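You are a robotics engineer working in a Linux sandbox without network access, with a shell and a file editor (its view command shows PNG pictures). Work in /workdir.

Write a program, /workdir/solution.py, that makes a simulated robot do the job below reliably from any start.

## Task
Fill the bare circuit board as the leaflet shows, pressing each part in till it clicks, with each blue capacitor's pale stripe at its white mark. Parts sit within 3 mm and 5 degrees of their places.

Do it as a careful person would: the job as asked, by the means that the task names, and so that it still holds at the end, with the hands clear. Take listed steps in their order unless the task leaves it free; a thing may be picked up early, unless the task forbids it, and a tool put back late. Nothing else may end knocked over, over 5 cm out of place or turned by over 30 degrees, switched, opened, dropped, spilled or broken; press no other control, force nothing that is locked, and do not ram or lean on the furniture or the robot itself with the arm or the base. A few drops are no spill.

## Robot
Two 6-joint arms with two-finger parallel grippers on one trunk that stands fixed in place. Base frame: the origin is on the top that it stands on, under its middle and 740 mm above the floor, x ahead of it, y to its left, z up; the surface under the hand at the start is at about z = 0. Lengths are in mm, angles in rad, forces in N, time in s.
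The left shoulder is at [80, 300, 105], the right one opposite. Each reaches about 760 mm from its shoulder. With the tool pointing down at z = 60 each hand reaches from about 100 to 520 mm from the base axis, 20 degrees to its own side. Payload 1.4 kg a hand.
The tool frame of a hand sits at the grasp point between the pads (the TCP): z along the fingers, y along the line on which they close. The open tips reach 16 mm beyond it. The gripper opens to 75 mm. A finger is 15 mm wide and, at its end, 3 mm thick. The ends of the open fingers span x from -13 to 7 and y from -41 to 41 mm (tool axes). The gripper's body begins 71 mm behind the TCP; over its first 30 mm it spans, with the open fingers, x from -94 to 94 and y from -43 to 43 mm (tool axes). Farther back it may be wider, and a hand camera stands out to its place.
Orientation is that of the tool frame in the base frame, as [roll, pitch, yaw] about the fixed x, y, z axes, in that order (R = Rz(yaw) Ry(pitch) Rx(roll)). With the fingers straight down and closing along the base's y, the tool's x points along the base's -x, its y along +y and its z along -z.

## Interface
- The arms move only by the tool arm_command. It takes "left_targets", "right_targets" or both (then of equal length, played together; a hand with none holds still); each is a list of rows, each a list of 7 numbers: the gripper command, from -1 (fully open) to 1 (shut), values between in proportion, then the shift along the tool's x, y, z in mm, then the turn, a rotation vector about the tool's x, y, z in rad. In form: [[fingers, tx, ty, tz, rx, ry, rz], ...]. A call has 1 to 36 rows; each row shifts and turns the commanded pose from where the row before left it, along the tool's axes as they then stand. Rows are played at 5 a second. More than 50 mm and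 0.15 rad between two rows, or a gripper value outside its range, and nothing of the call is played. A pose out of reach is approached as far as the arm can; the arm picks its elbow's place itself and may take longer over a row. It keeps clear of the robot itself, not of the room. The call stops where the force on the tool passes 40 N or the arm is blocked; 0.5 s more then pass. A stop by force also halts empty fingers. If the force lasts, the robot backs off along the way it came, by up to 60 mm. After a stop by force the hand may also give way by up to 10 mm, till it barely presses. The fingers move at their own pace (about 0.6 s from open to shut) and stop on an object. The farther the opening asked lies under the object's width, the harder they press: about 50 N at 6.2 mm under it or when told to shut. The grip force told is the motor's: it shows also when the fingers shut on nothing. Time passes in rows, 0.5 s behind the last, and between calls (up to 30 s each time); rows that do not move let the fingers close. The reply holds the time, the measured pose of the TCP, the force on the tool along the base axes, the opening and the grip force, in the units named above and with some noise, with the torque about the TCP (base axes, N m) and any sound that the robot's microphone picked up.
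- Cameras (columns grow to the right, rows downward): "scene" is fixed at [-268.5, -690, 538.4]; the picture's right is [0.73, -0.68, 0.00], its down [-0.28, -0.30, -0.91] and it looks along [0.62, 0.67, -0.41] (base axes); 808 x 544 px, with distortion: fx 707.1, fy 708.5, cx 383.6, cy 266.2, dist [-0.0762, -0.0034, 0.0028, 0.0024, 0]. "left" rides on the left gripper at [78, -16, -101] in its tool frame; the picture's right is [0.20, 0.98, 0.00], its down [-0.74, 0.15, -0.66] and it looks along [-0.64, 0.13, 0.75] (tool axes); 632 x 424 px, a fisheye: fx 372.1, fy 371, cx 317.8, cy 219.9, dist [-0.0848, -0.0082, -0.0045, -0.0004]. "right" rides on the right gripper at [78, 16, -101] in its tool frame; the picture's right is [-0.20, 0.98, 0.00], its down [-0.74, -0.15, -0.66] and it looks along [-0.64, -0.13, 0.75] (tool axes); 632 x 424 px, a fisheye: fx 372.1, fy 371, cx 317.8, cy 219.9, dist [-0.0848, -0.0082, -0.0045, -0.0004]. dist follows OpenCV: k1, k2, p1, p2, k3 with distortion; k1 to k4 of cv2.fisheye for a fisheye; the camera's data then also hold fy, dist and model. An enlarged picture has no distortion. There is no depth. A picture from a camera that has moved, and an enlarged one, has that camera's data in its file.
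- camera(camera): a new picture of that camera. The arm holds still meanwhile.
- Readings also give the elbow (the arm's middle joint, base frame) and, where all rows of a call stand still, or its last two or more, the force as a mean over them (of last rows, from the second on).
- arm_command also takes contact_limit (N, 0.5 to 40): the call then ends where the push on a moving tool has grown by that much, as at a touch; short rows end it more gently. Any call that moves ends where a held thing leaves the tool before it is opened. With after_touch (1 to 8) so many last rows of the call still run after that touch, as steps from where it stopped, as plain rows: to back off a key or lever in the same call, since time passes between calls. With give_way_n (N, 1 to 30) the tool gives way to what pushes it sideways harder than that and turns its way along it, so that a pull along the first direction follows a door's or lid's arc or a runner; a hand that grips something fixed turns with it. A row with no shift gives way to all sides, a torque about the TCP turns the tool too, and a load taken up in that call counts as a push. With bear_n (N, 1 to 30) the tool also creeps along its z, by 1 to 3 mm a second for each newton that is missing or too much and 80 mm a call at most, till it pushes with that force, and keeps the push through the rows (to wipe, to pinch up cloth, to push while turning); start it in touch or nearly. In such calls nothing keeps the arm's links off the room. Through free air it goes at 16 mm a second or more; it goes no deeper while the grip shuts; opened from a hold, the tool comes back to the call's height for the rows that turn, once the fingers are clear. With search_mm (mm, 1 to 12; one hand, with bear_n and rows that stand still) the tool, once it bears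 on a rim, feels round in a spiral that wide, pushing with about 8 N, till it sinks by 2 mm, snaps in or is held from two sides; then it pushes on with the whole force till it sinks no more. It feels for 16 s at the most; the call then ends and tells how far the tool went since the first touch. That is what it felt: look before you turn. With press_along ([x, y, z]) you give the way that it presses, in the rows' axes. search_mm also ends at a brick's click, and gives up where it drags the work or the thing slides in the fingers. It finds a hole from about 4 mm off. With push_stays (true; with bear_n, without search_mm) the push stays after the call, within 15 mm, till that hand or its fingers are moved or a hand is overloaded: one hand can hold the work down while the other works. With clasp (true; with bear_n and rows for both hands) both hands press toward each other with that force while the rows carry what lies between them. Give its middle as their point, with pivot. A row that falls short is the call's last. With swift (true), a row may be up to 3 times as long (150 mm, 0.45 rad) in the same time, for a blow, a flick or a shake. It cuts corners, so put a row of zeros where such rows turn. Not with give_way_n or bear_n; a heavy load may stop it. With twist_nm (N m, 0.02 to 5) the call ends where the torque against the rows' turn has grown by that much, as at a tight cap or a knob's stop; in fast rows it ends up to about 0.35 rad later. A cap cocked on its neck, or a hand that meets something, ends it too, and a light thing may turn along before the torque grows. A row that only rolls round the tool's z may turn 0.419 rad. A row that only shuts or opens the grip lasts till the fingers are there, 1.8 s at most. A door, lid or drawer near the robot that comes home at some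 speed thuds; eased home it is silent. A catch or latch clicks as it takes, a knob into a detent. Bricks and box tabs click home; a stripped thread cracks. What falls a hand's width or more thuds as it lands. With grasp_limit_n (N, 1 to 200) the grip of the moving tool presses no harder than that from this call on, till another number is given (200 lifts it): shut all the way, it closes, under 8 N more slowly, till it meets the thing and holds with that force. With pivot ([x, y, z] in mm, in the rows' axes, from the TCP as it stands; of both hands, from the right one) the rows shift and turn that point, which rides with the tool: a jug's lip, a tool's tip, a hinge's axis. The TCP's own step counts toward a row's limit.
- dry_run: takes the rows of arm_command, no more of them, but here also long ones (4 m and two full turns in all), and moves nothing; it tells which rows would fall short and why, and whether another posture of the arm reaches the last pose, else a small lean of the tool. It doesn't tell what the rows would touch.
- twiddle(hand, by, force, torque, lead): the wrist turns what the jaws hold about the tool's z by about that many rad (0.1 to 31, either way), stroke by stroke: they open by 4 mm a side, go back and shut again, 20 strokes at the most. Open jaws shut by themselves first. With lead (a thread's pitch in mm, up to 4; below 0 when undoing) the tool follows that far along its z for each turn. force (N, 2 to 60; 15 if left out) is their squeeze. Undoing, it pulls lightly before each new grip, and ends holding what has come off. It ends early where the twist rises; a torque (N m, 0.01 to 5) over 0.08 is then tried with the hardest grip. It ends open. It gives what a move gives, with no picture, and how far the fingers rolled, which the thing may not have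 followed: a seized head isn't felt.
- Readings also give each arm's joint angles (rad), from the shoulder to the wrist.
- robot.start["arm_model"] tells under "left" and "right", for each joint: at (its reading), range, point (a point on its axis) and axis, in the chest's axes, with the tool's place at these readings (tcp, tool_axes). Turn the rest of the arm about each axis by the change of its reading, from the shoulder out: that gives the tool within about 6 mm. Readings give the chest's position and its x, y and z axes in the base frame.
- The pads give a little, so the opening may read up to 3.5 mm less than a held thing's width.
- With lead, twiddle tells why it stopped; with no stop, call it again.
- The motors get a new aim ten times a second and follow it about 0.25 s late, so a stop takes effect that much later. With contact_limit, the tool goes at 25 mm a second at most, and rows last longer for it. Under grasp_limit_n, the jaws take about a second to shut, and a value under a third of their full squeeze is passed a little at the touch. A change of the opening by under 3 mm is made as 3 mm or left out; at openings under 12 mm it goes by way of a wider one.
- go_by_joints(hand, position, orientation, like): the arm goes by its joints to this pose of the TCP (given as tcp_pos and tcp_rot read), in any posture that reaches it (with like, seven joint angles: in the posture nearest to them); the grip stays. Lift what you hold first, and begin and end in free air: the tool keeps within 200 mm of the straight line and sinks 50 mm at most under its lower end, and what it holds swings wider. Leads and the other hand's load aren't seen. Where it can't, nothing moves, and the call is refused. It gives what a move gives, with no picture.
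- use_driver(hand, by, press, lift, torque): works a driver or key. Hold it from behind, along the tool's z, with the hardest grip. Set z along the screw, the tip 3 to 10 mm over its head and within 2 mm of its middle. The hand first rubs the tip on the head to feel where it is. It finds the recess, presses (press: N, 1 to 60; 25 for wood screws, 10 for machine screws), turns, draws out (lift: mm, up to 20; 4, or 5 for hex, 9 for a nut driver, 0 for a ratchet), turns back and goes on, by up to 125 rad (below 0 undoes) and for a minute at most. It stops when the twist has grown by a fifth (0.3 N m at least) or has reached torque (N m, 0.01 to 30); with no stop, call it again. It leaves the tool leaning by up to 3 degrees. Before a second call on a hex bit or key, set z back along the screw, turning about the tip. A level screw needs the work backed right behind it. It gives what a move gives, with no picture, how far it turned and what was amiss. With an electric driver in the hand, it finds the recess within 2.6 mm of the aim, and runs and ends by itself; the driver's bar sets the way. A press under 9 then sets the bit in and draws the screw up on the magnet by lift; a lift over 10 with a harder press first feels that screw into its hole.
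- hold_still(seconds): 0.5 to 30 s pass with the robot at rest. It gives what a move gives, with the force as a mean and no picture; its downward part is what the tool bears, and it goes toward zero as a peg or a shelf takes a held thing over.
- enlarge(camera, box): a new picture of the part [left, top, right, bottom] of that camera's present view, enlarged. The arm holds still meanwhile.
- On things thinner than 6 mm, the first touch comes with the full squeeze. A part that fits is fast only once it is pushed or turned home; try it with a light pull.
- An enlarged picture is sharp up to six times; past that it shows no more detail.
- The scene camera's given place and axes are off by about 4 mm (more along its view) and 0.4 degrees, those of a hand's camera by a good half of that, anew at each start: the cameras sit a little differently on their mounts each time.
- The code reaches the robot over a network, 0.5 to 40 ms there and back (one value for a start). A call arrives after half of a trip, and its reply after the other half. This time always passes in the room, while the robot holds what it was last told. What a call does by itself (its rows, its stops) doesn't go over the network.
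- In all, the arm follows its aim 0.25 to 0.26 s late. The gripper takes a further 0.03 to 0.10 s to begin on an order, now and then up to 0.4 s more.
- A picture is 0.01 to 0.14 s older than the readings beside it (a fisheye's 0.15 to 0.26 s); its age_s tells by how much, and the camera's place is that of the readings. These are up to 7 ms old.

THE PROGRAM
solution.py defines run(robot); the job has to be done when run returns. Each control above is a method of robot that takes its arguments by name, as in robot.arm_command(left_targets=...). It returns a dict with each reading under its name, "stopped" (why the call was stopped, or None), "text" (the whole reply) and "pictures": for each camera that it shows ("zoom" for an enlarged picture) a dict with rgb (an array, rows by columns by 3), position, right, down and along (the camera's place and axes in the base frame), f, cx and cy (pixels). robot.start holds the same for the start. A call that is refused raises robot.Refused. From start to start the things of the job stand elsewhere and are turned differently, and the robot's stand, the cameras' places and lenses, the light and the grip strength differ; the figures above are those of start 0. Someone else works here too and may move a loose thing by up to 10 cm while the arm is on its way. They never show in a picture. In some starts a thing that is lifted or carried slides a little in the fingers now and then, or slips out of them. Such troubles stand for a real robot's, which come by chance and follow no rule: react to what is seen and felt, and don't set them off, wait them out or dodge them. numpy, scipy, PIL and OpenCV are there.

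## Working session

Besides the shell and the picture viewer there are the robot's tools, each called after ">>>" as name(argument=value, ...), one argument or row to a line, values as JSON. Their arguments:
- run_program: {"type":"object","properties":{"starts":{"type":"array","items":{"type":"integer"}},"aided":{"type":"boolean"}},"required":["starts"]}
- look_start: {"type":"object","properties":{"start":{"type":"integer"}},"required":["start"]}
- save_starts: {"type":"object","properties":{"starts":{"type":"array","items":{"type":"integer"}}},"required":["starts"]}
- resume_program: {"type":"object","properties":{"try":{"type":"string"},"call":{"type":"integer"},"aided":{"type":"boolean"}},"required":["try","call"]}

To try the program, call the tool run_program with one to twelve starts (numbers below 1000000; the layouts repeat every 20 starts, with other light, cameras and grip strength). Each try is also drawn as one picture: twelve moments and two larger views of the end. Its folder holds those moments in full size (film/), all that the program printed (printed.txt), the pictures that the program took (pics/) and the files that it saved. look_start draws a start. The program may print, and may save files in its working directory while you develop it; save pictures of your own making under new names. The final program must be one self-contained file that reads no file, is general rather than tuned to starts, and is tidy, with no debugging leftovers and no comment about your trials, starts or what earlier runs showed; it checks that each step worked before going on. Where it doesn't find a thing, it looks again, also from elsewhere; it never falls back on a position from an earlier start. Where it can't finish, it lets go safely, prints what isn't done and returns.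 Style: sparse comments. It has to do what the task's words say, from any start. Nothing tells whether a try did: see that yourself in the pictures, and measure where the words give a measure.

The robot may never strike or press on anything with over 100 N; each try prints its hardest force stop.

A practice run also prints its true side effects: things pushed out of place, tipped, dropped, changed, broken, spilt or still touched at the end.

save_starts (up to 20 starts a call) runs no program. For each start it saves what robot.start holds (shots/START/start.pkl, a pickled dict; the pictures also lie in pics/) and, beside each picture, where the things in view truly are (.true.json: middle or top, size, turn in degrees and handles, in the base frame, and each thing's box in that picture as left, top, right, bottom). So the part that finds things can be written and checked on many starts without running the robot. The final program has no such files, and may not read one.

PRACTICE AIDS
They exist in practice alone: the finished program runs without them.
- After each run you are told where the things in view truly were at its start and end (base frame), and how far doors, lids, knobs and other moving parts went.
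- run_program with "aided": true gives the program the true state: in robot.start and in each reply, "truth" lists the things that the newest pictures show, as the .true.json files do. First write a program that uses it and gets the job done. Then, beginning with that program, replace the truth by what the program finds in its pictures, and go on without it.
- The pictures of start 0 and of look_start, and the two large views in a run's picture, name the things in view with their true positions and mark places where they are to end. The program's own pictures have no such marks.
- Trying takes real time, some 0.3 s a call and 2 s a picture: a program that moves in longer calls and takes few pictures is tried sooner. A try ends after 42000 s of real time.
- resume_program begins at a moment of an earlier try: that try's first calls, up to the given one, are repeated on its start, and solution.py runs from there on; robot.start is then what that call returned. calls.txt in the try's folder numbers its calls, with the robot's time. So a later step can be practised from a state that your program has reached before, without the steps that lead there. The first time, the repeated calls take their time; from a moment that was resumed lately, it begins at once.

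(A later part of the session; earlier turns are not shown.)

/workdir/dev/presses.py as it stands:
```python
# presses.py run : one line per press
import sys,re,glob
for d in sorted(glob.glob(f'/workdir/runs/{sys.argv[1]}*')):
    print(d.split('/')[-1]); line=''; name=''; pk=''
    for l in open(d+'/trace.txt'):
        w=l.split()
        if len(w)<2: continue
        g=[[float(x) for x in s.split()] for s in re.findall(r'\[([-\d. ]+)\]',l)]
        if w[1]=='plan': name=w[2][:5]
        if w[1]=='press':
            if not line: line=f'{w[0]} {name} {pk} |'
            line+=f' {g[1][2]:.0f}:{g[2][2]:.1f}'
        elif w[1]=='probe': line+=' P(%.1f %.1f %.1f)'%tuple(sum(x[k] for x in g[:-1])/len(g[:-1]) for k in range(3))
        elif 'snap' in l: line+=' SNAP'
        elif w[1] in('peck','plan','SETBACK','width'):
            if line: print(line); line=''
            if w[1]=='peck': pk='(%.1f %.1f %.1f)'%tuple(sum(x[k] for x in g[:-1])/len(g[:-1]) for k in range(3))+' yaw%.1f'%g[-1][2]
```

```bash
cd /workdir && python dev/presses.py 026 | cut -c1-190; python dev/sum.py 026 | cut -c1-260; cat src/b_world.py | sed -n 95,208p
```

```text
026_start25
216 fuse (-0.2 0.7 5.8) yaw0.5 | 4:45.5 10:44.2 P(0.0 0.6 4.7) 13:43.0 18:40.4 22:38.1 24:35.4 SNAP 27:33.5 3:39.9
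264 red (0.3 -0.3 3.8) yaw-0.1 | 4:34.1 8:33.2 P(0.5 -0.3 1.0) SNAP 14:31.7 -1:34.0
314 white (-0.1 0.4 4.0) yaw0.1 | 4:34.5 10:33.7 P(-0.3 0.0 1.1) 15:33.1 19:32.5 SNAP 23:31.2 2:34.1
366 film (-0.2 0.2 6.2) yaw0.0 | 4:38.5 10:37.1 P(-0.1 0.2 4.5) 15:35.0 SNAP 18:32.1 -0:34.3
414 film (0.1 -0.5 5.2) yaw-0.0 | 6:37.6 11:35.6 P(0.1 1.3 2.5) SNAP 14:30.4 1:34.6
484 relay (-0.1 -0.2 6.2) yaw-0.1 | 5:38.9 9:37.1 P(-0.1 -0.1 4.7) 14:35.3 20:34.2 SNAP 23:30.6 3:34.3
541 resis (-0.1 0.3 6.4) yaw-0.7 | 5:38.2 10:35.8 P(0.0 0.3 4.0) 14:34.3 SNAP 18:31.3 1:33.9
596 resis (0.2 0.3 4.6) yaw-0.4 | 4:36.7 10:34.6 P(0.6 0.7 3.2) 14:33.7 SNAP 18:31.4 2:34.4
673 recti (-0.6 0.4 2.1) yaw0.2 | 6:34.7 10:33.9 P(-0.6 -0.1 0.9) 17:33.4 SNAP 20:32.0 1:33.9
733 choke (0.2 0.1 2.8) yaw-0.0 | 5:33.8 12:32.1 P(1.1 2.5 -1.7) 1:33.4
753 choke (-0.7 -0.2 0.6) yaw0.5 | 6:32.7 11:31.2 P(0.9 2.1 -1.3) 0:34.9
863 choke (-0.1 0.0 2.6) yaw0.3 | 6:35.1 10:34.6 P(-0.2 -1.6 0.6) 2:35.2
874 choke (-0.1 -0.5 2.1) yaw0.5 | 5:34.8 10:33.6 P(-0.2 -0.5 0.4) 15:32.9 20:32.3 24:30.4 27:27.6 30:26.9 4:33.9
887 choke (-0.3 -0.5 2.2) yaw-0.1 | 5:35.0 9:33.8 P(-0.2 -0.4 0.8) 17:33.2 20:32.8 24:30.2 26:28.1 30:27.6 5:34.3
900 choke (0.2 0.5 5.9) yaw0.3 | 6:39.6 11:38.8 P(0.2 0.5 6.0) 0:40.1
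908 choke (-0.1 -0.5 2.3) yaw-0.0 | 5:35.3 10:34.1 P(-0.2 -0.4 0.9) 17:33.4 21:32.9 24:30.7 28:28.5 29:27.6 4:34.6
924 choke (-0.2 -0.5 1.6) yaw0.3 | 5:34.9 12:34.0 P(-0.1 -0.4 0.9) 17:33.5 22:32.8 25:30.9 27:28.1 31:27.6 4:34.3
959 choke (-0.3 -0.7 3.2) yaw-0.6 | 6:35.9 11:35.0 P(-0.4 -1.2 2.0) 16:34.4 SNAP 19:33.0 2:35.1
1010 capac (0.0 -0.1 7.0) yaw1.6 | 4:40.0 10:37.5 P(0.0 -0.3 5.0) 1:39.0
1018 capac (-0.1 -0.1 5.2) yaw1.4 | 4:38.3 10:37.2 P(0.0 -0.1 5.0) 13:34.7 SNAP 19:31.6 -0:34.5
1086 capac (0.7 -0.1 6.6) yaw1.3 | 5:39.0 11:37.8 P(0.6 -0.1 5.2) 2:39.2
1094 capac (0.4 -0.1 5.5) yaw0.3 | 6:38.4 10:37.6 P(0.5 -0.1 5.2) 3:38.9
1102 capac (0.4 -0.1 5.5) yaw0.8 | 6:38.2 13:37.3 P(0.0 -0.4 5.0) 3:38.9
1110 capac (0.2 -0.1 5.3) yaw-4.0 | 4:38.3 11:37.6 P(0.1 -0.3 5.0) 15:36.7 22:35.1 24:34.5 28:32.1 30:29.2 5:37.4
1123 capac (0.3 -0.2 4.1) yaw2.4 | 6:37.2 12:35.5 P(0.3 -0.2 3.2) 15:34.9 SNAP 20:31.5 3:33.7
1205 capac (-0.4 0.1 6.8) yaw-1.5 | 3:38.1 11:36.5 P(-0.5 0.7 5.0) 1:39.0
1353 capac (-0.4 -0.4 7.0) yaw0.8 | 5:38.6 10:37.3 P(-0.5 -0.4 5.0) 2:39.3
1364 capac (-0.4 -0.2 7.0) yaw1.3 | 4:39.9 10:37.0 P(-0.5 -0.4 5.0) 1:38.7
1406 capac (0.1 -0.6 5.7) yaw0.9 | 6:38.3 10:36.5 P(0.1 -0.5 4.2) 16:34.4 SNAP 18:30.9 0:33.9
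1516 capac (-0.5 -0.2 6.0) yaw2.8 | 6:37.4 10:34.5 P(-1.1 0.8 2.7) SNAP 15:29.5 0:33.2
026_start46
217 fuse (-0.1 -0.7 5.2) yaw-0.1 | 6:48.6
219 fuse (-0.1 -0.7 5.2) yaw-0.1 | 6:47.9
223 fuse (0.0 -0.5 4.0) yaw0.3 | 9:46.7
225 fuse (0.0 -0.5 4.0) yaw0.3 | 8:47.0
229 fuse (0.0 -0.8 3.8) yaw0.0 | 11:46.4
231 fuse (0.0 -0.8 3.8) yaw0.0 | 7:46.9
235 fuse (0.0 -0.8 3.8) yaw-0.3 | 12:46.5
237 fuse (0.0 -0.8 3.8) yaw-0.3 | 9:46.9
241 fuse (0.0 -0.7 3.5) yaw-0.4 | 12:46.2
243 fuse (0.0 -0.7 3.5) yaw-0.4 | 8:46.5
247 fuse (0.1 -0.6 3.3) yaw-0.3 | 11:45.6
249 fuse (0.1 -0.6 3.3) yaw-0.3 | 9:45.7
253 fuse (0.0 -0.7 2.6) yaw0.0 | 12:45.3
255 fuse (0.0 -0.7 2.6) yaw0.0 | 10:45.8
259 fuse (-0.1 -0.6 2.1) yaw-0.3 | 7:44.7
261 fuse (-0.1 -0.6 2.1) yaw-0.3 | 6:45.0 SNAP
266 fuse (0.0 -0.5 1.5) yaw-0.3 | 7:44.4
026_start47
234 fuse (-0.1 -0.2 5.7) yaw0.1 | 4:46.5 6:41.9 P(0.0 -0.2 2.3) SNAP 14:40.0 2:43.2
281 red (0.0 -0.2 1.2) yaw0.2 | 7:34.5 12:33.4 P(0.2 2.1 -0.5) -2:36.0
289 red (0.0 -0.3 1.2) yaw0.1 | 8:34.4 12:33.0 P(0.2 1.2 0.4) SNAP 18:30.4 2:34.4
345 white (0.2 0.2 1.2) yaw0.2 | 5:33.8 10:32.2 P(0.3 -2.3 -0.5) 0:35.4
353 white (0.0 0.2 1.2) yaw-0.2 | 4:33.7 11:32.5 P(-0.2 -0.9 0.6) SNAP 17:30.7 0:34.2
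405 film (-0.1 0.4 6.0) yaw-0.1 | 6:38.5 11:36.8 P(-0.1 0.2 4.4) 15:34.1 SNAP 21:30.7 -1:34.5
526 film (-0.2 -0.6 5.7) yaw0.4 | 5:38.3 10:36.7 P(-0.2 -0.6 5.7) -1:39.3
534 film (-0.1 0.1 5.2) yaw-0.2 | 4:37.3 9:34.7 P(-0.1 -0.1 3.4) SNAP 16:30.8 2:34.1
571 relay (-0.3 0.1 5.9) yaw0.1 | 5:37.7 10:34.3 P(-1.5 -0.7 2.1) -3:37.7
579 relay (-0.3 0.1 4.3) yaw0.2 | 5:36.6 12:34.9 P(-1.6 -0.6 2.1) -2:38.1
587 relay (-0.3 0.1 4.0) yaw0.1 | 7:36.4 10:34.2 P(-1.4 -0.6 2.1) 2:37.7
595 relay (-0.3 0.1 4.0) yaw0.1 | 4:36.0 11:33.9 P(-1.4 -0.6 2.2) 0:37.5
603 relay (-0.3 0.1 3.9) yaw0.1 | 8:36.0 12:33.9 P(-1.3 -0.6 2.0) 0:37.2
611 relay (-0.3 0.1 3.8) yaw0.1 | 6:36.1 11:34.2 P(-1.3 -0.6 2.1) 17:31.7 20:27.5 SNAP 24:21.5 0:33.1
665 resis (-0.2 0.6 6.2) yaw0.7 | 8:37.8 9:35.4 P(-0.9 -1.6 1.6) 0:37.8
673 resis (-0.2 0.3 4.7) yaw-0.1 | 6:37.0 10:35.0 P(-0.8 0.4 0.3) 15:31.7 SNAP 21:26.4 1:33.5
726 resis (0.0 0.1 5.5) yaw2.1 | 5:38.1 12:34.9 P(0.0 -0.1 3.2) SNAP 15:31.2 2:34.2
783 recti (-0.2 -0.3 1.0) yaw0.1 | 6:34.2 10:33.0 P(-0.9 0.4 -0.0)
788 recti (-0.2 -0.3 1.0) yaw0.1 | 13:33.2
793 recti (-1.1 0.6 0.1) yaw0.4 | 11:32.8
798 recti (-1.0 0.6 0.1) yaw-0.7 | 14:33.3
803 recti (-0.8 0.3 0.1) yaw-0.1 | 13:33.1
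808 recti (-0.7 0.2 0.0) yaw0.2 | 12:33.0
813 recti (-0.7 0.2 -0.3) yaw-0.1 | 13:33.0
818 recti (0.9 -0.5 0.5) yaw-0.2 | 12:33.2
823 recti (0.8 -0.4 0.7) yaw-0.1 | 11:33.3
828 recti (0.5 -0.4 0.5) yaw0.3 | 13:32.7
833 recti (0.4 -0.4 0.6) yaw0.2 | 12:32.6
838 recti (0.5 -0.4 0.7) yaw0.2 | 15:33.1
026_start25
  189 fuse: NOPLAN pick inse..p4.3 snap7
  228 red header: pick hand inse..p1. snap3
  272 white header: pick hand inse..p1.1 snap5
  324 film capacitor: pick hand inse...p4.5 snap4
  375 film capacitor: pick hand inse...p2.5 snap3
  422 relay: pick [424 the relay is not where it was] find2 pick hand inse..p4.7 snap5
  494 resistor: pick hand inse..p4. snap4
  550 resistor: pick hand inse....p3.1 snap4
  605 rectifier: pick [617 the left hand did not get hold of the rectifier] find2 pick hand inse..p0.9 snap4
  682 choke: pick hand inse. [719 the choke has shifted in the fingers] inse.p-1.8.....p-1.6.. [763 the choke has shifted in the fingers] inse. [776 the choke has shifted in the fingers] set_ put_ find2 pick [809 the left hand did not get hold of the choke] fi
  968 capacitor: pick hand inse...p5.1.p5. snap7
  1027 capacitor: pick hand inse.....p5.2.p5.1.p5.1.p5..p3.1 snap21
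  1132 capacitor: pick hand inse...........p5.1 [1209 the capacitor has shifted in the fingers] hand hand inse......... [1288 the capacitor has shifted in the fingers] inse... [1308 the capacitor has shifted in the fingers] set_ put_ pick inse.....p5...p5.....
  1415 capacitor: pick hand inse...... [1471 the capacitor has shifted in the fingers] hand hand inse...p2.8 snap3
026_start46
  186 fuse: pick inse.... [218 the right arm could not reach]. [224 the right arm could not reach]. [230 the right arm could not reach]. [236 the right arm could not reach]. [242 the right arm could not reach]. [248 the right arm could not reach]. [254 the rig
  . [265 the right arm could not reach] pick [285 the right hand did not get hold of the red header] find2 pick [314 the right hand did not get hold of the red header] find2 pick [343 the right hand did not get hold of the red header] find2 pick [372 the right
026_start47
  201 fuse: pick inse....p2.3 snap3
  242 red header: pick hand inse..p-0.4.p0.4 snap6
  297 white header: pick hand inse....p-0.5.p0.5 snap6
  361 film capacitor: pick hand inse..p4.4 snap4
   find pick hand inse...p5.7.p3.3 snap6
  542 relay: pick inse..p2..p2.1.p2.1.p2.2.p2..p2.1 snap20
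  621 resistor: pick hand inse...p1.6.p0.3 snap7
  682 resistor: pick hand inse..p3.2 snap3
   [733 the left arm has no free way] pick [735 the left arm has no free way] pick [737 the left arm has no free way] pick hand inse..p-0.1 [787 the left arm could not reach]. [792 the left arm could not reach]. [797 the left arm could not reach]. [802 the lef
                          rectangle(*kind.size[:2] + 2 * grow, BOARD_TOP, x, y), bright))
        for px, py in kind.pins:
            loops += [(circle(r, BOARD_TOP, x + px, y + py, 10), bright) for r, bright in ((2.3, .55), (1.2, -.55))]
    return loops + [(rectangle(9, 12, BOARD_TOP, 24, y), 4.5) for y in CAPACITOR_ROW]


def fixture():
    solids = []
    for i, j in grid((1, -1), (1, -1)):
        solids += [box((65.5 * i, 73.5 * i), (73 * j, 103.5 * j), (PALLET_TOP, 37), 'navy'),
                   box((43 * i, 65.5 * i), (95.5 * j, 103.5 * j), (PALLET_TOP, 37), 'navy')]
    for i in (1, -1):
        solids += [box((66 * i, 72 * i), 12, (PALLET_TOP, 39), 'navy'), box(12, (96.5 * i, 102.5 * i), (PALLET_TOP, 39), 'navy')]
    return solids


BOARD = Body([box(130, 190, (BOARD_TOP - 3, BOARD_TOP), 'board')] + fixture(),
             [mark for loop, bright in silkscreen() for mark in outline(loop, UP, bright)], 4)
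CLIPS = Body([box((-52.5, -39.5), (y - 4.5, y + 4.5), (BOARD_TOP, 45), 'brass', 0) for y in (-27.5, 3.5)])
PALLET = Body([box((-190, 370), 600, (0, PALLET_TOP), 'pallet')], step=4)
BLOCKS = Body([box((x - a / 2, x + a / 2), (y - b / 2, y + b / 2), (PALLET_TOP + .7, 23), 'navy') for x, y, a, b in NESTS]
              + [box((-117.5, -102.5), (y - 4, y + 4), (PALLET_TOP, 28), 'navy', 0) for y in (-257, -287)], step=4)
TENT = Body([Solid([(x, y, z) for x, z in ((164.5, 15), (261, 280), (360, 15)) for y in (-210, 210)], 'other', 0)])
MAT = Body([box(2400, 2400, (-20, 0), 'mat', 0)])
FURNITURE = [(body, np.eye(4)) for body in (PALLET, MAT, BOARD, CLIPS, BLOCKS, TENT)]
GROUND = FURNITURE[:2]


# ---------------------------------------------------------------- the robot's build

SIDE = {'left': 1, 'right': -1}
LOW = np.array([-2.58, -1.535, .035, -1.535, -1.535, -2.059])
HIGH = np.array([2.58, 2.059, 3.054, 1.535, 1.535, 2.059])
WRIST_TO_TCP = np.array([44, 0, 166.3])
FLIP = turn(Y, np.pi)
TIP = 16.
FINGER_SECTIONS = [(TIP, -7.5, 3), (-14, -32, 6.5), (-36, -50, 13.5), (-56, -99, 22), (-71, -99, 22)]


def link_frames(q):
    """Shoulder, upper arm, forearm, wrist and tool frames, from the arm's foot."""
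    q = np.moveaxis(q, -1, 0)
    shoulder = turn(Z, q[0]) @ shift(20)
    upper = shoulder @ turn(Y, q[1])
    fore = upper @ shift(z=264) @ turn(Y, q[2] - np.pi / 2)
    wrist = fore @ shift(245, 0, 60) @ turn(Y, q[3] - np.pi / 2)
    tool = wrist @ shift(z=-74) @ turn(X, q[4]) @ turn(Z, q[5]) @ FLIP @ shift(*WRIST_TO_TCP)
    return shoulder, upper, fore, wrist, tool


def forward(q):
    return link_frames(q)[-1]


def backward(T):
    """Joint angles for tool poses given from the arm's foot; nan where out of reach."""
    x, y, z = np.moveaxis(apply(T, -WRIST_TO_TCP), -1, 0)
    swing = np.arctan2(y, x)
    M = turn(Z, -swing) @ T @ FLIP
    pitch = np.arctan2(M[..., 0, 2], M[..., 2, 2])
    r, z = np.hypot(x, y) - 20 + 74 * np.sin(pitch), z + 74 * np.cos(pitch)
    span = np.hypot(r, z)
    cosine = (264 ** 2 + span ** 2 - 245 ** 2 - 60 ** 2) / (2 * 264 * span)
    lift = np.arctan2(r, z) - np.arccos(np.where(np.abs(cosine) < 1, cosine, np.nan))
    fore = np.arctan2(264 * np.cos(lift) - z, r - 264 * np.sin(lift)) + np.arctan2(60, 245)
    return np.stack([swing, lift, fore - lift + np.pi / 2, pitch - fore + np.pi / 2,
                     np.arcsin(np.clip(-M[..., 1, 2], -1, 1)), np.arctan2(M[..., 1, 0], M[..., 1, 1])], -1)


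def jacobian(q, point=np.zeros(3)):
    """Motion of a point of the tool, and the tool's turn, for each joint."""
    T = forward(q)
    return twist_at(apply(T, point), forward(q + 1e-5 * np.eye(6)) @ inv(T)).T / 1e-5


def slack(q):
    return np.nan_to_num(np.minimum(q - LOW, HIGH - q).min(-1), nan=-9)


def finger_section(z):
    zs, backs, thicknesses = np.array(FINGER_SECTIONS)[::-1].T
    return np.interp(z, zs, backs), np.interp(z, zs, thicknesses)


def finger_points():
    points = []
    for z, step in ((16, 2.5), (14, 20), (12, 6), (10, 20), (7.5, 6), (5, 30), (2, 7), (-2, 30), (-7, 8), (-14, 9), (-24, 12), (-36, 16),
                    (-46, 20), (-56, 25)):
        back, thickness = finger_section(z)
        points += [(x, y, z) for x in np.linspace(back, 6.5, int((6.5 - back) / step) + 2) for y in (0, thickness)]
    return np.array(points)


FINGER = Body([Solid([(x, y, z) for z, back, thickness in pair for x in (back, 6.5) for y in (0, thickness)], 'robot')
               for pair in zip(FINGER_SECTIONS, FINGER_SECTIONS[1:])])
FINGERS = {1: FINGER, -1: Body([Solid(s.corners * [1, -1, 1], 'robot') for s in FINGER.solids])}
FINGER_POINTS = finger_points()
RAILS = Body([box((-99, 8), 98, (-92, -70), 'robot')])
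LINKS = [Body([box(84, 84, (-105, 45), 'robot')]), Body([box(80, 84, (0, 305), 'robot')]),
         Body([box((-42, 285), 76, (0, 100), 'robot')]), Body([box((-42, 78), 76, (-108, 40), 'robot')])]
LINK_BALLS = [np.zeros((0, 3)), grid([0], [0], [80, 140, 200, 264]), grid([0, 60, 120, 180, 245], [0], [55]),
              grid([0, 40], [0], [-74, -30])]


def palm(camera):
    """The gripper's body with its camera, as solids and as balls."""
    lens = camera[:3, 3] - 10 * camera[:3, 2]
    strut = np.linspace((-16, lens[Y] / 2, -122), lens + (0, 0, -8), 7)
    body = Body([*RAILS.solids, lathe([(31, -170), (31, -90)], 'robot', shift(-44), 10),
                 Solid(np.concatenate([grid(*[(-7, 7)] * 3) + end for end in strut[[0, -1]]]), 'robot'),
                 Solid(apply(camera, grid((-17, 17), (-17, 17), (-30, -1))), 'robot')])
    balls = [(*p, 13) for p in grid(np.linspace(-89, -2, 6), np.linspace(-39, 39, 5), [-81])]
    balls += [(-44, 0, z, 34) for z in (-105, -135)] + [(*p, 10) for p in strut] + [(*lens, 25)]
    return body, np.array(balls)
```

```bash
cd /workdir && awk '$1>=995 && $1<=1520' runs/026_start25/trace.txt | grep -E "peck|probe|SETB|snap|insert" | cut -c1-150 | head -90; sed -n 1,94p src/b_world.py
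```

```text
995  insert t=1809
1003   peck [-2.6  3.   5.8] [-2.6  2.6  5.8] [ 0.2 -0.1 -2.2]
1006   peck [ 0.3 -0.   7. ] [ 0.3 -0.2  7.1] [-0.  -0.5 -1. ]
1009   peck [-0.  -0.3  7. ] [-0.   0.   6.9] [0.9 0.7 1.6]
1013   probe [-0.  -0.5  5.1] [-0.  -0.2  4.9] [0.8 1.1 2.1]
1017   peck [-0.1 -0.2  5.3] [-0.1  0.   5.2] [0.3 0.6 1.4]
1021   probe [-0.  -0.2  5. ] [-0.  -0.   4.9] [0.2 0.5 0.8]
1023    ! right None ['heard: snap']
1065  insert t=1929
1073   peck [-1.7  2.7  7.1] [-1.7  2.4  7.2] [ 0.4 -0.3 -1.4]
1076   peck [-0.  -0.1  7.1] [-0.  -0.1  7.1] [-0.3 -0.2  0.2]
1079   peck [ 0.8 -0.1  7.1] [ 0.8 -0.   7.1] [ 0.2 -0.3  0.1]
1082   peck [-0.  -0.1  7.1] [-0.  -0.1  7. ] [ 0.2  0.1 -0. ]
1085   peck [ 0.7 -0.2  6.6] [0.7 0.  6.6] [ 0.  -0.2  1.3]
1089   probe [ 0.6 -0.1  5.2] [ 0.6 -0.   5.2] [ 0.1 -0.2  0.7]
1093   peck [ 0.4 -0.1  5.6] [ 0.4 -0.1  5.5] [-0.1  0.2  0.3]
1097   probe [ 0.5 -0.1  5.1] [ 0.5 -0.   5.2] [ 0.  -0.2  0.7]
1101   peck [ 0.4 -0.2  5.5] [ 0.4 -0.   5.5] [-0.2 -0.1  0.8]
1105   probe [ 0.  -0.4  5.1] [ 0.  -0.4  5. ] [-0.5  0.5  0.3]
1109   peck [0.2 0.3 5.3] [ 0.2 -0.4  5.3] [-0.2 -0.  -4. ]
1113   probe [ 0.1 -0.3  5. ] [ 0.1 -0.4  5.1] [-0.4 -0.1 -0.5]
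1122   peck [ 0.3 -0.4  4.1] [0.3 0.1 4.1] [ 0.  -0.   2.4]
1126   probe [ 0.3 -0.4  3.1] [0.3 0.1 3.2] [ 0.  -0.1  3.1]
1128    ! right None ['heard: snap']
1166  insert t=2091
1174   peck [1.8 3.3 7.9] [1.7 2.8 7.9] [ 1.4 -0.  -3.1]
1177   peck [ 0.8 -0.1  7.1] [ 0.8 -0.1  7.3] [-0.3 -0.7  0.5]
1180   peck [ 0.  -0.1  7.1] [ 0.  -0.   7.2] [ 0.  -0.1  0.2]
1183   peck [-0.1 -0.   7.1] [-0.1  0.   7.1] [0.5 0.  0.2]
1186   peck [1.2 0.1 7.3] [1.2 0.1 7.3] [ 0.2 -0.2  0. ]
1189   peck [-0.4  0.   7.2] [-0.4  0.1  7.2] [-0.4  0.1  0.4]
1192   peck [-0.8  0.3  7.2] [-0.8 -0.3  7.2] [ 0.4 -0.1 -3.5]
1195   peck [0.5 0.4 5.5] [ 0.4 -0.3  5.5] [ 0.3  0.  -4.1]
1198   peck [ 2.7 -2.7  5.2] [ 2.6 -3.   5.6] [ 0.  -2.4 -1.9]
1201   peck [-1.5  0.1  6.1] [-1.5  0.3  5.8] [-1.   1.8  1.3]
1204   peck [-0.4  0.2  6.9] [-0.4 -0.   6.7] [-1.8  0.7 -1.5]
1208   probe [-0.5  0.9  5.1] [-0.5  0.4  5. ] [-1.2  0.8 -2.6]
1209 SETBACK the capacitor has shifted in the fingers
1256  insert t=2235
1264   peck [2.5 3.7 5.6] [2.5 3.7 5.6] [ 0.9 -0.1 -0. ]
1267   peck [-1.   0.1  5.5] [-1.  -0.   5.6] [-0.4 -0.3 -0.7]
1270   peck [ 1.1 -0.3  6. ] [ 1.1 -0.2  6.1] [-0.5 -0.8  0.2]
1273   peck [ 1.4 -0.2  5.6] [ 1.4 -0.8  5.8] [-0.5 -1.2 -3.1]
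1276   peck [ 0.5 -0.5  6.5] [ 0.5 -0.7  6.6] [-0.6 -0.4 -1. ]
1279   peck [ 0.4 -0.8  6.6] [ 0.4 -0.9  6.7] [-0.6 -0.4 -0.6]
1282   peck [ 0.2 -1.4  5.4] [ 0.2 -1.1  5.4] [-0.2 -0.2  2. ]
1285   peck [ 0.5 -0.8  5.8] [ 0.5 -1.   5.7] [-0.8  0.3 -1.1]
1288   peck [ 0.7 -1.8  5.7] [ 0.5 -0.1  5.7] [-1.2 -0.1 10. ]
1288 SETBACK the capacitor has shifted in the fingers
1293  insert t=2297
1302   peck [0.9 2.5 6.6] [0.9 2.8 6.6] [1.2 0.1 1.7]
1305   peck [ 0.3 -0.2  7. ] [0.3 0.2 7.1] [-1.  -0.4  2.4]
1308   peck [ 2.1 -0.1  6.4] [ 2.  -1.3  6.6] [-3.9 -1.1 -7.1]
1308 SETBACK the capacitor has shifted in the fingers
1332  insert t=2373
1340   peck [-2.8  1.8  7. ] [-2.8  2.4  6.9] [0.5 0.7 3.3]
1343   peck [-0.2 -0.3  7. ] [-0.2 -0.4  7. ] [ 0.2 -0.2 -0.6]
1346   peck [-0.8 -0.4  6.6] [-0.8 -0.4  6.7] [-0.1 -0.2  0.2]
1349   peck [ 1.3 -0.7  6.5] [ 1.3 -0.6  6.5] [-0.7 -0.4  0.6]
1352   peck [-0.4 -0.5  6.9] [-0.4 -0.3  7. ] [-0.4 -0.3  0.8]
1356   probe [-0.5 -0.6  5. ] [-0.5 -0.3  5. ] [-0.2 -0.3  1.9]
1360   peck [ 0.6 -0.2  7.1] [ 0.6 -0.3  7.2] [-0.9 -0.5 -0.8]
1363   peck [-0.4 -0.4  7. ] [-0.4 -0.1  7. ] [-0.5  0.2  1.3]
1367   probe [-0.5 -0.4  5. ] [-0.5 -0.4  5. ] [-0.5  0.2 -0.2]
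1371   peck [ 0.9 -0.   6.8] [ 0.9 -0.8  7.1] [-2.3 -1.3 -4.4]
1374   peck [ 0.7 -0.5  6.9] [ 0.7 -0.5  7. ] [ 0.2 -0.1 -0.1]
1377   peck [-0.5  1.4  5.5] [-0.5  1.7  5.4] [0.6 0.1 1.6]
1380   peck [1.8 0.  5.5] [ 1.6 -1.9  5.7] [ -2.2  -1.1 -11.3]
1383   peck [-1.   0.2  5.5] [-1.  -0.4  5.5] [-0.1  0.1 -3.4]
1383 SETBACK the capacitor did not go into its place
1387  insert t=2463
1396   peck [-2.6  2.5  6.1] [-2.6  3.2  6. ] [0.8 0.5 4.1]
1399   peck [-0.7  0.1  5.2] [-0.8 -1.   5.2] [-0.7  0.1 -6.6]
1402   peck [ 0.9 -0.7  7. ] [0.9 0.1 7.1] [ 0.5 -0.6  5.1]
1405   peck [ 0.1 -0.7  5.7] [ 0.1 -0.5  5.7] [-0.3 -0.   0.9]
1409   probe [ 0.1 -0.5  4.2] [ 0.1 -0.4  4.3] [ 0.2 -0.2  0.7]
1411    ! right None ['heard: snap']
1448  insert t=2562
1456   peck [0.8 4.  5.6] [0.8 4.6 5.7] [ 0.7 -0.4  3.3]
1459   peck [-0.2 -0.   7.1] [-0.2  0.4  7.1] [-0.4 -0.1  2.3]
1462   peck [ 2.  -1.7  5.6] [ 2.  -2.2  5.7] [-0.3 -0.4 -2.8]
1465   peck [0.8 0.1 6.8] [0.8 0.3 6.9] [ 0.1 -0.1  0.8]
1468   peck [-1.3  1.   7.2] [-1.3  0.9  7.2] [-0.6 -0.  -0.1]
1471   peck [ 2.5 -3.2  5.7] [ 2.5 -3.1  5.7] [-1.7 -0.4  0.3]
1471 SETBACK the capacitor has shifted in the fingers
1501  insert t=2664
1509   peck [0.9 3.1 5.7] [0.9 2.3 5.6] [ 0.5  0.2 -4.6]
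1512   peck [0.3 0.3 7.1] [ 0.3 -0.5  7.2] [-0.2 -0.5 -4.4]
1515   peck [-0.5 -0.4  6. ] [-0.5  0.1  5.9] [-0.   0.5  2.8]
1519   probe [-1.1  0.7  2.8] [-1.1  1.   2.6] [0.4 0.7 1.7]


# ---------------------------------------------------------------- the kit

PAINTS = ['other', 'mat', 'pallet', 'navy', 'board', 'robot', 'brass',
          'white', 'metal', 'red', 'yellow', 'black', 'coil', 'blue', 'stripe', 'grey', 'print']
PALLET_TOP, BOARD_TOP, PIN = 15., 34., 5.5
STRIPE = np.radians(22.2)


class Kind:
    """A sort of part. Its frame has z up from the board, x across its thickness and y along its width."""

    def __init__(self, name, size, solids, pins=(), marks=(), repaint=None):
        self.name, self.size, self.pins = name, np.array(size, float), np.array(pins, float).reshape(-1, 2)
        legs = [lathe([(.9, 0), (.9, 2 - PIN), (.25, -PIN)], 'metal', shift(x, y), 8, 1.6) for x, y in pins]
        self.body = Body(solids + legs, marks, repaint=repaint)
        self.bulk = Body(solids)
        self.middle = np.array([0, 0, size[Z] / 2])
        self.points = np.concatenate([self.bulk.skin[0][::4], self.bulk.edges[::2, :3], np.c_[self.pins, -PIN + 0 * self.pins[:, 0]]])
        self.paints = sorted(set(self.body.skin[3]) - {'other', 'grey', 'print'})


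def block(name, size, paint, pins, marks=(), panel=(0, 0), panel_paint='print', bevel=.15):
    def repaint(points, paints):
        paints[(points[:, Z] > size[Z] - .5) & (np.abs(points[:, :2]) < panel).all(1)] = panel_paint

    return Kind(name, size, [box(size[X] - 2 * bevel, size[Y] - 2 * bevel, (bevel, size[Z] - bevel), paint)], pins, marks, repaint)


def header(name, width, paint, pitch):
    return block(name, (10, width, 13), paint, [(0, -pitch / 2), (0, pitch / 2)], outline(rectangle(7.6, width - 2.4, 13)),
                 (3.9, width / 2 - 1.1), 'other', 0)


def paint_capacitor(points, paints):
    x, y, z = points.T
    around = np.degrees(np.arctan2(y, x))
    paints[(np.abs(around) > 180 - np.degrees(STRIPE)) & (z > .3)] = 'stripe'
    paints[(np.abs(around + 72) < 45) & (np.abs(z - 30) < 6)] = 'print'
    paints[(np.hypot(x, y) < 11.5) & (z > 49)] = 'grey'


def stripe_edges():
    marks = []
    for side in (1, -1):
        out = np.array([-np.cos(STRIPE), side * np.sin(STRIPE), 0])
        for ends, normal in (([(16.02, 48.5), (16.02, .5)], out), ([(11.6, 50), (14.8, 50)], UP)):
            marks.append((*[r * out + z * UP for r, z in ends[::side]], normal, 6))
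    return marks


def ring_piece(start, end, depth, half_width, outlined):
    """A stretch of the choke's ring, between two angles from its top."""
    section = circle(1, sides=12)[:, (0, 2, 1)] * (half_width, 0, depth) + 11.25 * UP
    corners = apply(shift(z=19.4) @ turn(X, np.radians(np.linspace(start, end, 6))), section)
    return Solid(corners.reshape(-1, 3), 'coil', outlined)


FUSE = Kind('fuse', (10.3, 38, 10),
            [lathe([(r, a), (r, b)], paint, shift(z=5) @ turn(X, np.pi / 2), 20)
             for r, a, b, paint in ((5.15, -19, -10, 'metal'), (4.85, -10, 10, 'white'), (5.15, 10, 19, 'metal'))])
RED = header('red header', 12, 'red', 5)
WHITE = header('white header', 20, 'white', 12)
FILM = block('film capacitor', (11, 26, 20), 'yellow', [(0, -10), (0, 10)], panel=(2, 10.5))
RELAY = block('relay', (27, 32, 20), 'black', [(8, 11), (-8, 11), (0, -11)],
              outline(rectangle(24, 1.8, 19.9, y=14), bright=.9), (8, 13))
RESISTOR = block('resistor', (10, 14, 25), 'white', [(0, -3.5), (0, 3.5)], panel=(3.8, 4.2))
RECTIFIER = Kind('rectifier', (15, 30, 32),
                 [box((-7.2, -2.3), 29.8, (0, 21), 'black'), box((-2.3, 1.5), 30, (0, 32), 'metal')]
                 + [box((1.5, 7.5), (y - .75, y + .75), (0, 32), 'metal', .4) for y in np.linspace(-14.25, 14.25, 6)],
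                 [(4.5, 0), (-4.5, 11), (-4.5, -11)])
CHOKE = Kind('choke', (22, 34, 35),
             [box(21.8, 33.8, (.1, 2.9), 'black'), ring_piece(32, 140, 5.8, 7, .45), ring_piece(-140, -32, 5.8, 7, .45),
              ring_piece(-32, 32, 4.4, 4.4, .6), ring_piece(140, 220, 4.4, 4.4, 0)], [(0, -13), (0, 13)])
CAPACITOR = Kind('capacitor', (32, 32, 50), [lathe([(16, .1), (16, 48.7), (15.6, 49.6), (14.7, 50)], 'blue')], [(-5, 0), (5, 0)],
                 stripe_edges() + outline(circle(11.4, 50)), paint_capacitor)

CAPACITOR_ROW = (63, 21, -21, -63)
LEAFLET = [(FUSE, -46, -12), (RED, -46, -84), (WHITE, -46, 78), (FILM, -4, 22), (FILM, -4, -18), (RELAY, -4, 68),
           (RESISTOR, -46, 50), (RESISTOR, -46, 26), (RECTIFIER, -44.5, -56), (CHOKE, -4, -64),
           *[(CAPACITOR, 41, y) for y in CAPACITOR_ROW]]
KINDS = list(dict.fromkeys(kind for kind, _, _ in LEAFLET))
NESTS = ([(85, y, 31.5, 21.5) for y in (160, 230, -160, -230)] + [(-10, y, 13.5, 33.5) for y in (235, -235)]
         + [(-10, 160, 25.5, 33.5), (-10, -160, 13.5, 39.5), (-110, 255, 13.5, 20.5), (-110, 205, 13.5, 20.5),
            (-110, 150, 13.5, 25.5), (-110, -150, 13.5, 18.5), (-110, -215, 21.5, 33.5)])


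def silkscreen():
    """Loops of the board's print from the outermost inwards, each with its light band's half width (below 0: outside it)."""
    loops = []
    for kind, x, y in LEAFLET[1:]:
        for grow, bright in ((1, .35), (.3, -.35)):
            loops.append((circle(16 + grow, BOARD_TOP, x, y) if kind is CAPACITOR else
```

```bash
cd /workdir && sed -n '/^def anchor/,/^def locate_board/p' src/c_vision.py; sed -n '/^class Fit/,/^def recognise/p' src/d_parts.py;  sed -n '/^def polish/,/^class Fit/p' src/d_parts.py
```

```text
def anchor(view, scene, reaches=(3, 3, 2, 1.2, .8, .6), least=.3, landmarks=()):
    """Correct the camera's pose by the edges of the board and the nests; returns how much edge agreed."""
    parts = [shown_edges(view, body, T, scene) for body, T in [(body, np.eye(4)) for body in (BOARD, PALLET, BLOCKS)] + list(landmarks)]
    edges = [np.concatenate(column) for column in zip(*parts)]
    start, total = view.T, np.zeros(6)
    for reach in reaches:
        H, pull, support = edge_pull(view, edges, view.eye, reach)
        step = np.linalg.solve(H + view.sureness, -pull - view.sureness @ total)
        view.T, total = about(view.eye, step) @ view.T, total + step
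    if support < least:
        view.T = start
        return None
    view.sureness = view.sureness + H
    return H, support * edges[3].sum(), support


def find_board(view, margin, turns):
    """Search the picture for the board's print; returns the match's strength and the camera pose it implies."""
    def detail(image):
        return blur(image, 1.2) - blur(image, 5)

    print_ = np.zeros((130 * 8, 190 * 8), np.uint8)
    for loop, bright in silkscreen():
        cv2.fillPoly(print_, [np.int32((loop[:, 1::-1] + (95, 65)) * 8)], int(bright > 0))
    print_ = detail(cv2.resize(np.float32(print_), (190, 130), interpolation=cv2.INTER_AREA))
    xs, ys = np.arange(-65 - margin, 65 + margin) + .5, np.arange(-95 - margin, 95 + margin) + .5
    plane = sample(np.float32(view.rgb), view.project(grid(xs, ys, [BOARD_TOP]).reshape(len(xs), len(ys), 3)))
    green = blur(np.float32(blur(plane[..., 1] - 1.15 * plane[..., 0], 3) > 0), 2)
    plane = np.clip(detail(plane[..., 0]), -12, 20) * green + RANDOM.normal(0, .7, green.shape).astype(np.float32)
    found = []
    for angle, scale in grid(turns, (.88, .94, 1, 1.06, 1.12)):
        turned = cv2.warpAffine(print_, cv2.getRotationMatrix2D((94.5, 64.5), angle, scale), (190, 130))
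        _, strength, _, place = cv2.minMaxLoc(cv2.matchTemplate(plane, turned, cv2.TM_CCORR_NORMED))
        found.append((strength, angle, scale, place))
    strength, angle, scale, (column, row) = max(found)
    motion = shift(row - margin, column - margin) @ turn(Z, np.radians(angle))
    camera = inv(motion) @ view.T
    camera[:3, 3] = (camera[:3, 3] - BOARD_TOP * UP) / scale + BOARD_TOP * UP
    return strength, camera


def locate_board(view, margin):
class Fit:
    """A part's pose in some views, with its merit against other fits and its quality from 0 to 1."""

    def __init__(self, kind, T, clues, scene, lying=True, reach=3., prior=None):
        self.kind = kind
        self.T, self.each, agreed, length = polish(kind, T, [clue.view for clue in clues], scene,
                                                   [clue.slide(kind, T, reach) if reach else T for clue in clues], prior)
        right, area = np.sum([clue.colour(kind, own[None]) for clue, own in zip(clues, self.each)], 0)[:, 0]
        self.amiss = unlikely(kind, self.T, scene) if lying else 0
        self.merit = agreed - .35 * length + (.25 if lying else .1) * right - 15 * self.amiss
        self.edges, self.colour = agreed / (length + 10), right / (area + 20)
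        self.lead = np.inf
        self.quality = self.edges + .5 * self.colour - .05 * self.amiss


def look_alikes(kind):
    """Turns of the part that leave its bulk about as it was."""
    if kind is FUSE:
        return []
    if kind is CAPACITOR:
        turns = [turn(Z, a) @ over for a in np.arange(12) * np.pi / 6 for over in (np.eye(4), FLIP)][1:]
    else:
        turns = [T for T in CUBE if np.abs(np.abs(T[:3, :3]) @ kind.size - kind.size).max() < 5.5 and np.trace(T) < 3.9]
    return [pose(position=kind.middle) @ T @ pose(position=-kind.middle) for T in turns]


def symmetries(kind):
    """Turns of the part after which it fits its place as well as before."""
    if kind is FUSE:
        return (turn(Z, [[0], [np.pi]]) @ about(kind.middle, np.arange(24)[:, None] * [0, 0, 0, 0, np.pi / 12, 0])).reshape(-1, 4, 4)
    return turn(Z, [0.] if kind in (RELAY, RECTIFIER, CAPACITOR) else [0, np.pi])


def same_pose(kind, A, B, within=3., swing=.3):
    if norm(apply(A, kind.middle) - apply(B, kind.middle)) > within:
        return False
    if kind is FUSE:
        return abs(A[:3, Y] @ B[:3, Y]) > np.cos(swing)
    return angle_between(A @ symmetries(kind), B).min() < swing


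def follow_up(kind, T, clues, scene, spread):
    """The best fit near where a part should be, or turned over or round if that suits the pictures far better."""
    centre, eye, starts = apply(T, kind.middle), clues[0].view.eye, []
    for start in evolve(kind, clues, np.repeat(T[None], 20, 0), [(20, 0, 7, 8, 4, .12), (8, 1, 6, 10, 1, .06)]):
        if len(clues) == 1:
            ray = apply(start, kind.middle) - eye
            start = pose(position=unit(ray) * norm(centre - eye) - ray) @ start
        if len(starts) < 3 and not any(same_pose(kind, start, other, .5, .06) for other in starts):
            starts.append(start)
    fits = [Fit(kind, T, clues, scene, False, reach, (T, spread)) for reach in (0, 3)]
    fits += [Fit(kind, start, clues, scene, False, reach, (T, spread / 9)) for start, reach in zip(starts[:1] + starts, (2, 0, 0, 0))]
    best = max(fits, key=lambda fit: fit.merit - 2 * norm(twist_at(centre, fit.T @ inv(T)) * np.repeat([1, 20], 3)))
    turned = [best.T @ other for other in look_alikes(kind) if not same_pose(kind, other, np.eye(4))]
    scores = sum(clue.score(kind, own @ inv(best.T) @ np.array(turned), 1) for clue, own in zip(clues, best.each)) if turned else []
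    rivals = [Fit(kind, turned[i], clues, scene, False, 2, (turned[i], spread / 9)) for i in np.argsort(scores)[::-1][:2]]
    return max([best, *rivals], key=lambda fit: fit.merit + 25 * (fit is best))


def recognise(kind, clues, scene, point):
def polish(kind, T, views, scene, each, prior):
    """Lay the part's edges on those of the views, each view with its own small error.

    Returns the pose, the pose as each view has it, and the lengths of edge that agree and that should show.
    """
    centre, count = apply(T, kind.middle), len(views)
    belief, sureness = prior or (T, np.diag(np.repeat([10, .5], 3) ** -2.))
    trusts = []
    for view in views:
        lever = np.eye(6)
        lever[:3, 3:] = np.cross(centre - view.eye, np.eye(3))
        trusts.append(np.linalg.inv(lever @ np.linalg.inv(view.sureness) @ lever.T + np.diag(np.repeat([.05, .001], 3) ** 2)))
    for turn_, reach in enumerate((2, 1.5, 1.2, 1, .7, .5)):
        if turn_ % 2 == 0:
            edges = [moved_edges(shown_edges(view, kind.body, own, scene), inv(own)) for view, own in zip(views, each)]
        H, pull = np.zeros((count + 1, 6, count + 1, 6)), np.zeros((count + 1, 6))
        H[-1, :, -1], pull[-1] = sureness, sureness @ twist_at(centre, belief @ inv(T))
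        agreed = 0
        for k, view in enumerate(views):
            own, drawn, support = edge_pull(view, moved_edges(edges[k], each[k]), centre, reach)
            tie = trusts[k] @ twist_at(centre, T @ inv(each[k]))
            H[k, :, k], H[k, :, -1], H[-1, :, k], pull[k] = own + trusts[k], -trusts[k], -trusts[k], drawn + tie
            H[-1, :, -1] += trusts[k]
            pull[-1] -= tie
            agreed += support * edges[k][3].sum()
        steps = np.linalg.solve(H.reshape(pull.size, -1), pull.ravel()).reshape(-1, 6)
        *each, T = about(centre, steps) @ np.array(each + [T])
    return T, each, agreed, sum(e[3].sum() for e in edges)


def unlikely(kind, T, scene):
    """By how much a part lying at this pose would reach into other things, or float above them."""
    points = apply(T, kind.points)
    solid = [item for item in scene if item[0] is not CLIPS]
    depth = -min(clearance(solid, points[:len(points) - len(kind.pins)], 0, 1), clearance(GROUND, points, 0, 1))
    return max(depth - 1.5, clearance(scene, points, 0, 8) - 1.5, 0)


def resting(kind, T, scene):
    """The pose moved up out of the ground, or down onto what is under it, by a little."""
    poses = shift(z=np.arange(0, 3.1, .25)) @ T
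    sunk = clearance(GROUND, apply(poses, kind.points), 0, 1) < -.2
    return poses[sunk.argmin()] if sunk[0] else shift(z=-np.clip(clearance(scene, apply(T, kind.points), 0, 3) - .2, 0, 3)) @ T


class Fit:
```

```bash
cd /workdir && cat dev/v.py; sed -n '/^def edge_pull/,/^def anchor/p' src/c_vision.py; cat dev/lib.py | head -60
```

```text
# v.py run idx... : draw logged fits
exec(open('/workdir/dev/lib.py').read())
def unp(p): return unpack(dict(p,rgb=cv2.imdecode(p['jpg'],1)))
def getlog(r): return pickle.load(open(glob.glob(f'/workdir/runs/{r}*')[0]+'/log.pkl','rb'))
def views_of(e):
    V=[unp(p) for p in e['views']]
    for v,p in zip(V,e['views']): v.gain=p['gain']
    return V
def scene_of(e): return FURNITURE+[(BY[k].body,T) for k,T in e['scene']]
if __name__=='__main__':
    L=getlog(sys.argv[1]); ims=[]
    for n in sys.argv[2:]:
        e=L[int(n)]; f=e['fit']
        for k,v in enumerate(views_of(e)):
            sc=scene_of(e); im=draw(v,[(BOARD,np.eye(4)),(PALLET,np.eye(4)),(BLOCKS,np.eye(4))],sc,col=(255,255,0))
            if e['tag']=='track': im=draw(v,[(BY[e['kind']].body,f['each'][k] if f else e['T'])],sc,img=im,col=(255,0,255) if f else (255,0,0))
            elif f: im=draw(v,[(BY[f['kind']].body,f['each'][k])],sc,img=im)
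            ims.append(label(im,f"#{n} {v.name}"))
    sheet(ims,min(len(ims),3 if len(ims)!=4 else 2),size=632 if len(ims)<7 else 480)
def edge_pull(view, edges, centre, reach):
    """Normal equations for the motion about centre that lays the edges on the picture's, and their support."""
    points, _, across, lengths, _ = edges
    if len(points) < 3:
        return np.zeros((6, 6)), np.zeros(6), 0.
    offsets, clear, pixel = match_edges(view, *edges, reach)
    spread = np.hypot(.1, .45 * pixel)
    fit = clear / (1 + (offsets / np.maximum(reach / 2.5, 1.5 * spread)) ** 2) ** 2
    rows = np.concatenate([across, np.cross(points - centre, across)], 1)
    weighted = rows.T * (fit * lengths / 6 / spread ** 2)
    return weighted @ rows, weighted @ offsets, fit @ lengths / lengths.sum()


def moved_edges(edges, motion):
    points, along, across, *rest = edges
    return apply(motion, points), along @ motion[:3, :3].T, across @ motion[:3, :3].T, *rest


def anchor(view, scene, reaches=(3, 3, 2, 1.2, .8, .6), least=.3, landmarks=()):
import glob,pickle,time,sys,os,json
exec(''.join(open(f).read() for f in sorted(glob.glob('/workdir/src/*.py'))))
np.set_printoptions(precision=2,suppress=True,linewidth=170)
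def draw(view,items,scene=(),k=1,img=None,col=(255,0,255)):
    im=cv2.resize(view.rgb,None,fx=k,fy=k,interpolation=cv2.INTER_CUBIC) if img is None else img
    for body,T in items:
        p,al,ac,ln,br=shown_edges(view,body,T,list(scene))
        if not len(p): continue
        a=(view.project(p-al*ln[:,None]*.22)+.5)*k-.5; b=(view.project(p+al*ln[:,None]*.22)+.5)*k-.5
        for u,v in zip(a,b): cv2.line(im,tuple(np.int32(u*16)),tuple(np.int32(v*16)),col,1,cv2.LINE_AA,4)
    return im
def sheet(ims,cols,path='/workdir/a.png',size=None):
    if size: ims=[cv2.resize(i,None,fx=size/max(i.shape[:2]),fy=size/max(i.shape[:2]),interpolation=cv2.INTER_AREA) for i in ims]
    H=max(i.shape[0] for i in ims); W=max(i.shape[1] for i in ims); out=np.zeros((H*-(-len(ims)//cols),W*cols,3),np.uint8)
    for n,i in enumerate(ims): out[n//cols*H:n//cols*H+i.shape[0],n%cols*W:n%cols*W+i.shape[1]]=i
    cv2.imwrite(path,out[...,::-1])
def label(im,s):
    im=np.ascontiguousarray(im); cv2.putText(im,s,(5,22),0,.7,(0,0,0),4); cv2.putText(im,s,(5,22),0,.7,(255,255,0),1); return im
MOUNT0={'left':exp6([78.22,-16.54,-100.32,-.5991,-.4891,1.3027]),'right':exp6([78.15,16.23,-100.26,-.5132,-.6329,1.6892])}
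def old_view(d,e):
    B=d['B'].copy(); B[2,3]=0; v=e['v']; h=v['h']
    V=View(dict(rgb=v['rgb'],f=v['f'],fy=v['fy'],cx=v['cx'],cy=v['cy'],model=v['model'],dist=v['d']),inv(B)@v['T'])
    tool=V.T@inv(shift(*d['x'][h][6:9])@MOUNT0[h]@exp6([0,0,0,*d['x'][h][9:12]]))
    tool=inv(V.T)@tool; V.riding=[(FINGERS[s],tool@shift(y=s*v['w']/2)) for s in(1,-1)]+[(palm(MOUNT0[h])[0],tool)]
    return V
def unpack(p):
    V=View(dict(rgb=p['rgb'],f=p['focus'][0],fy=p['focus'][1],cx=p['middle'][0],cy=p['middle'][1],model='fisheye' if p['bend'] is not None else None,dist=p['bend']),p['T'])
    V.middle=p['middle']+(0 if p['bend'] is not None or 'new' in p else np.array([.6,1.5])*p['focus']/372/1.1); V.sureness=p['sureness']; V.name=p['name']; other='left' if V.name=='right' else 'right'
    V.riding=list(zip([FINGERS[1],FINGERS[-1],RAILS],p['riding'])); V.standing=list(zip(LINKS[:2]+LINKS+[FINGERS[1],FINGERS[-1],PALM[other]],p['standing']))
    return V
PALM={h:palm(MOUNT0[h])[0] for h in SIDE}
NAMES={'cartridge fuse':FUSE,'white header':WHITE,'red header':RED,'film capacitor':FILM,'power relay':RELAY,'cement resistor':RESISTOR,'finned rectifier':RECTIFIER,'ring choke':CHOKE,'electrolytic capacitor':CAPACITOR}
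def datasets():
    for f in sorted(glob.glob('/workdir/runs/01[78]_start*/log.pkl')+glob.glob('/workdir/runs/0*_start*/survey.pkl')):
        d=pickle.load(open(f,'rb')); d['id']=f.split('/')[-2].split('start')[1]; yield d
def load(d):
    for e in d['log']: e['V']=unpack(e['v'])
    d['gain']={h:white_balance([e['V'] for e in d['log'] if e['tag']!='zoom' and e['V'].name==h],FURNITURE) for h in SIDE}
    for e in d['log']: e['V'].gain=d['gain'][e['V'].name]
    d['parts']=[(NAMES[t['name']],t,np.array(t['centre'])-d['B'],[e['V'] for e in d['log'] if e['tag']=='zoom' and e['t']['centre']==t['centre']]) for t in d['truth'] if t['name'] in NAMES]
    return d
BY={k.name:k for k in KINDS}
class FakeRobot:
    def __init__(s,n=0): s.start=pickle.load(open(f'/workdir/shots/{n}/start.pkl','rb'))
def restore(f,n=0):
    d=pickle.load(open(f,'rb')); c=Cell(FakeRobot(n))
    for a in c.arms: vars(a).update(d['arms'][a.name]); a.q=a.aim=a.home; a.opening=a.width=0; a.palm,a.palm_balls=palm(a.mount)
    c.loose=[Part(BY[k],resting(BY[k],T,FURNITURE)) for k,T,q in d['loose']]; c.surveyed=True
    d['B']=np.array([t for t in d['truth'] if t['name']=='bare board'][0]['centre'][:2]+[0])
    return c,d
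def checkpoint(run,call=None):
    src=open('/workdir/dev/run.py').read(); exec(src[src.index('def shared'):src.index('class Counted')],globals()); import io as _io; globals()['io']=_io
    CK=pickle.load(open(glob.glob(f'/workdir/runs/{run}*')[0]+'/ck.pkl','rb'))
    return list(CK) if call is None else load_job(CK[call],FakeRobot(0))
```

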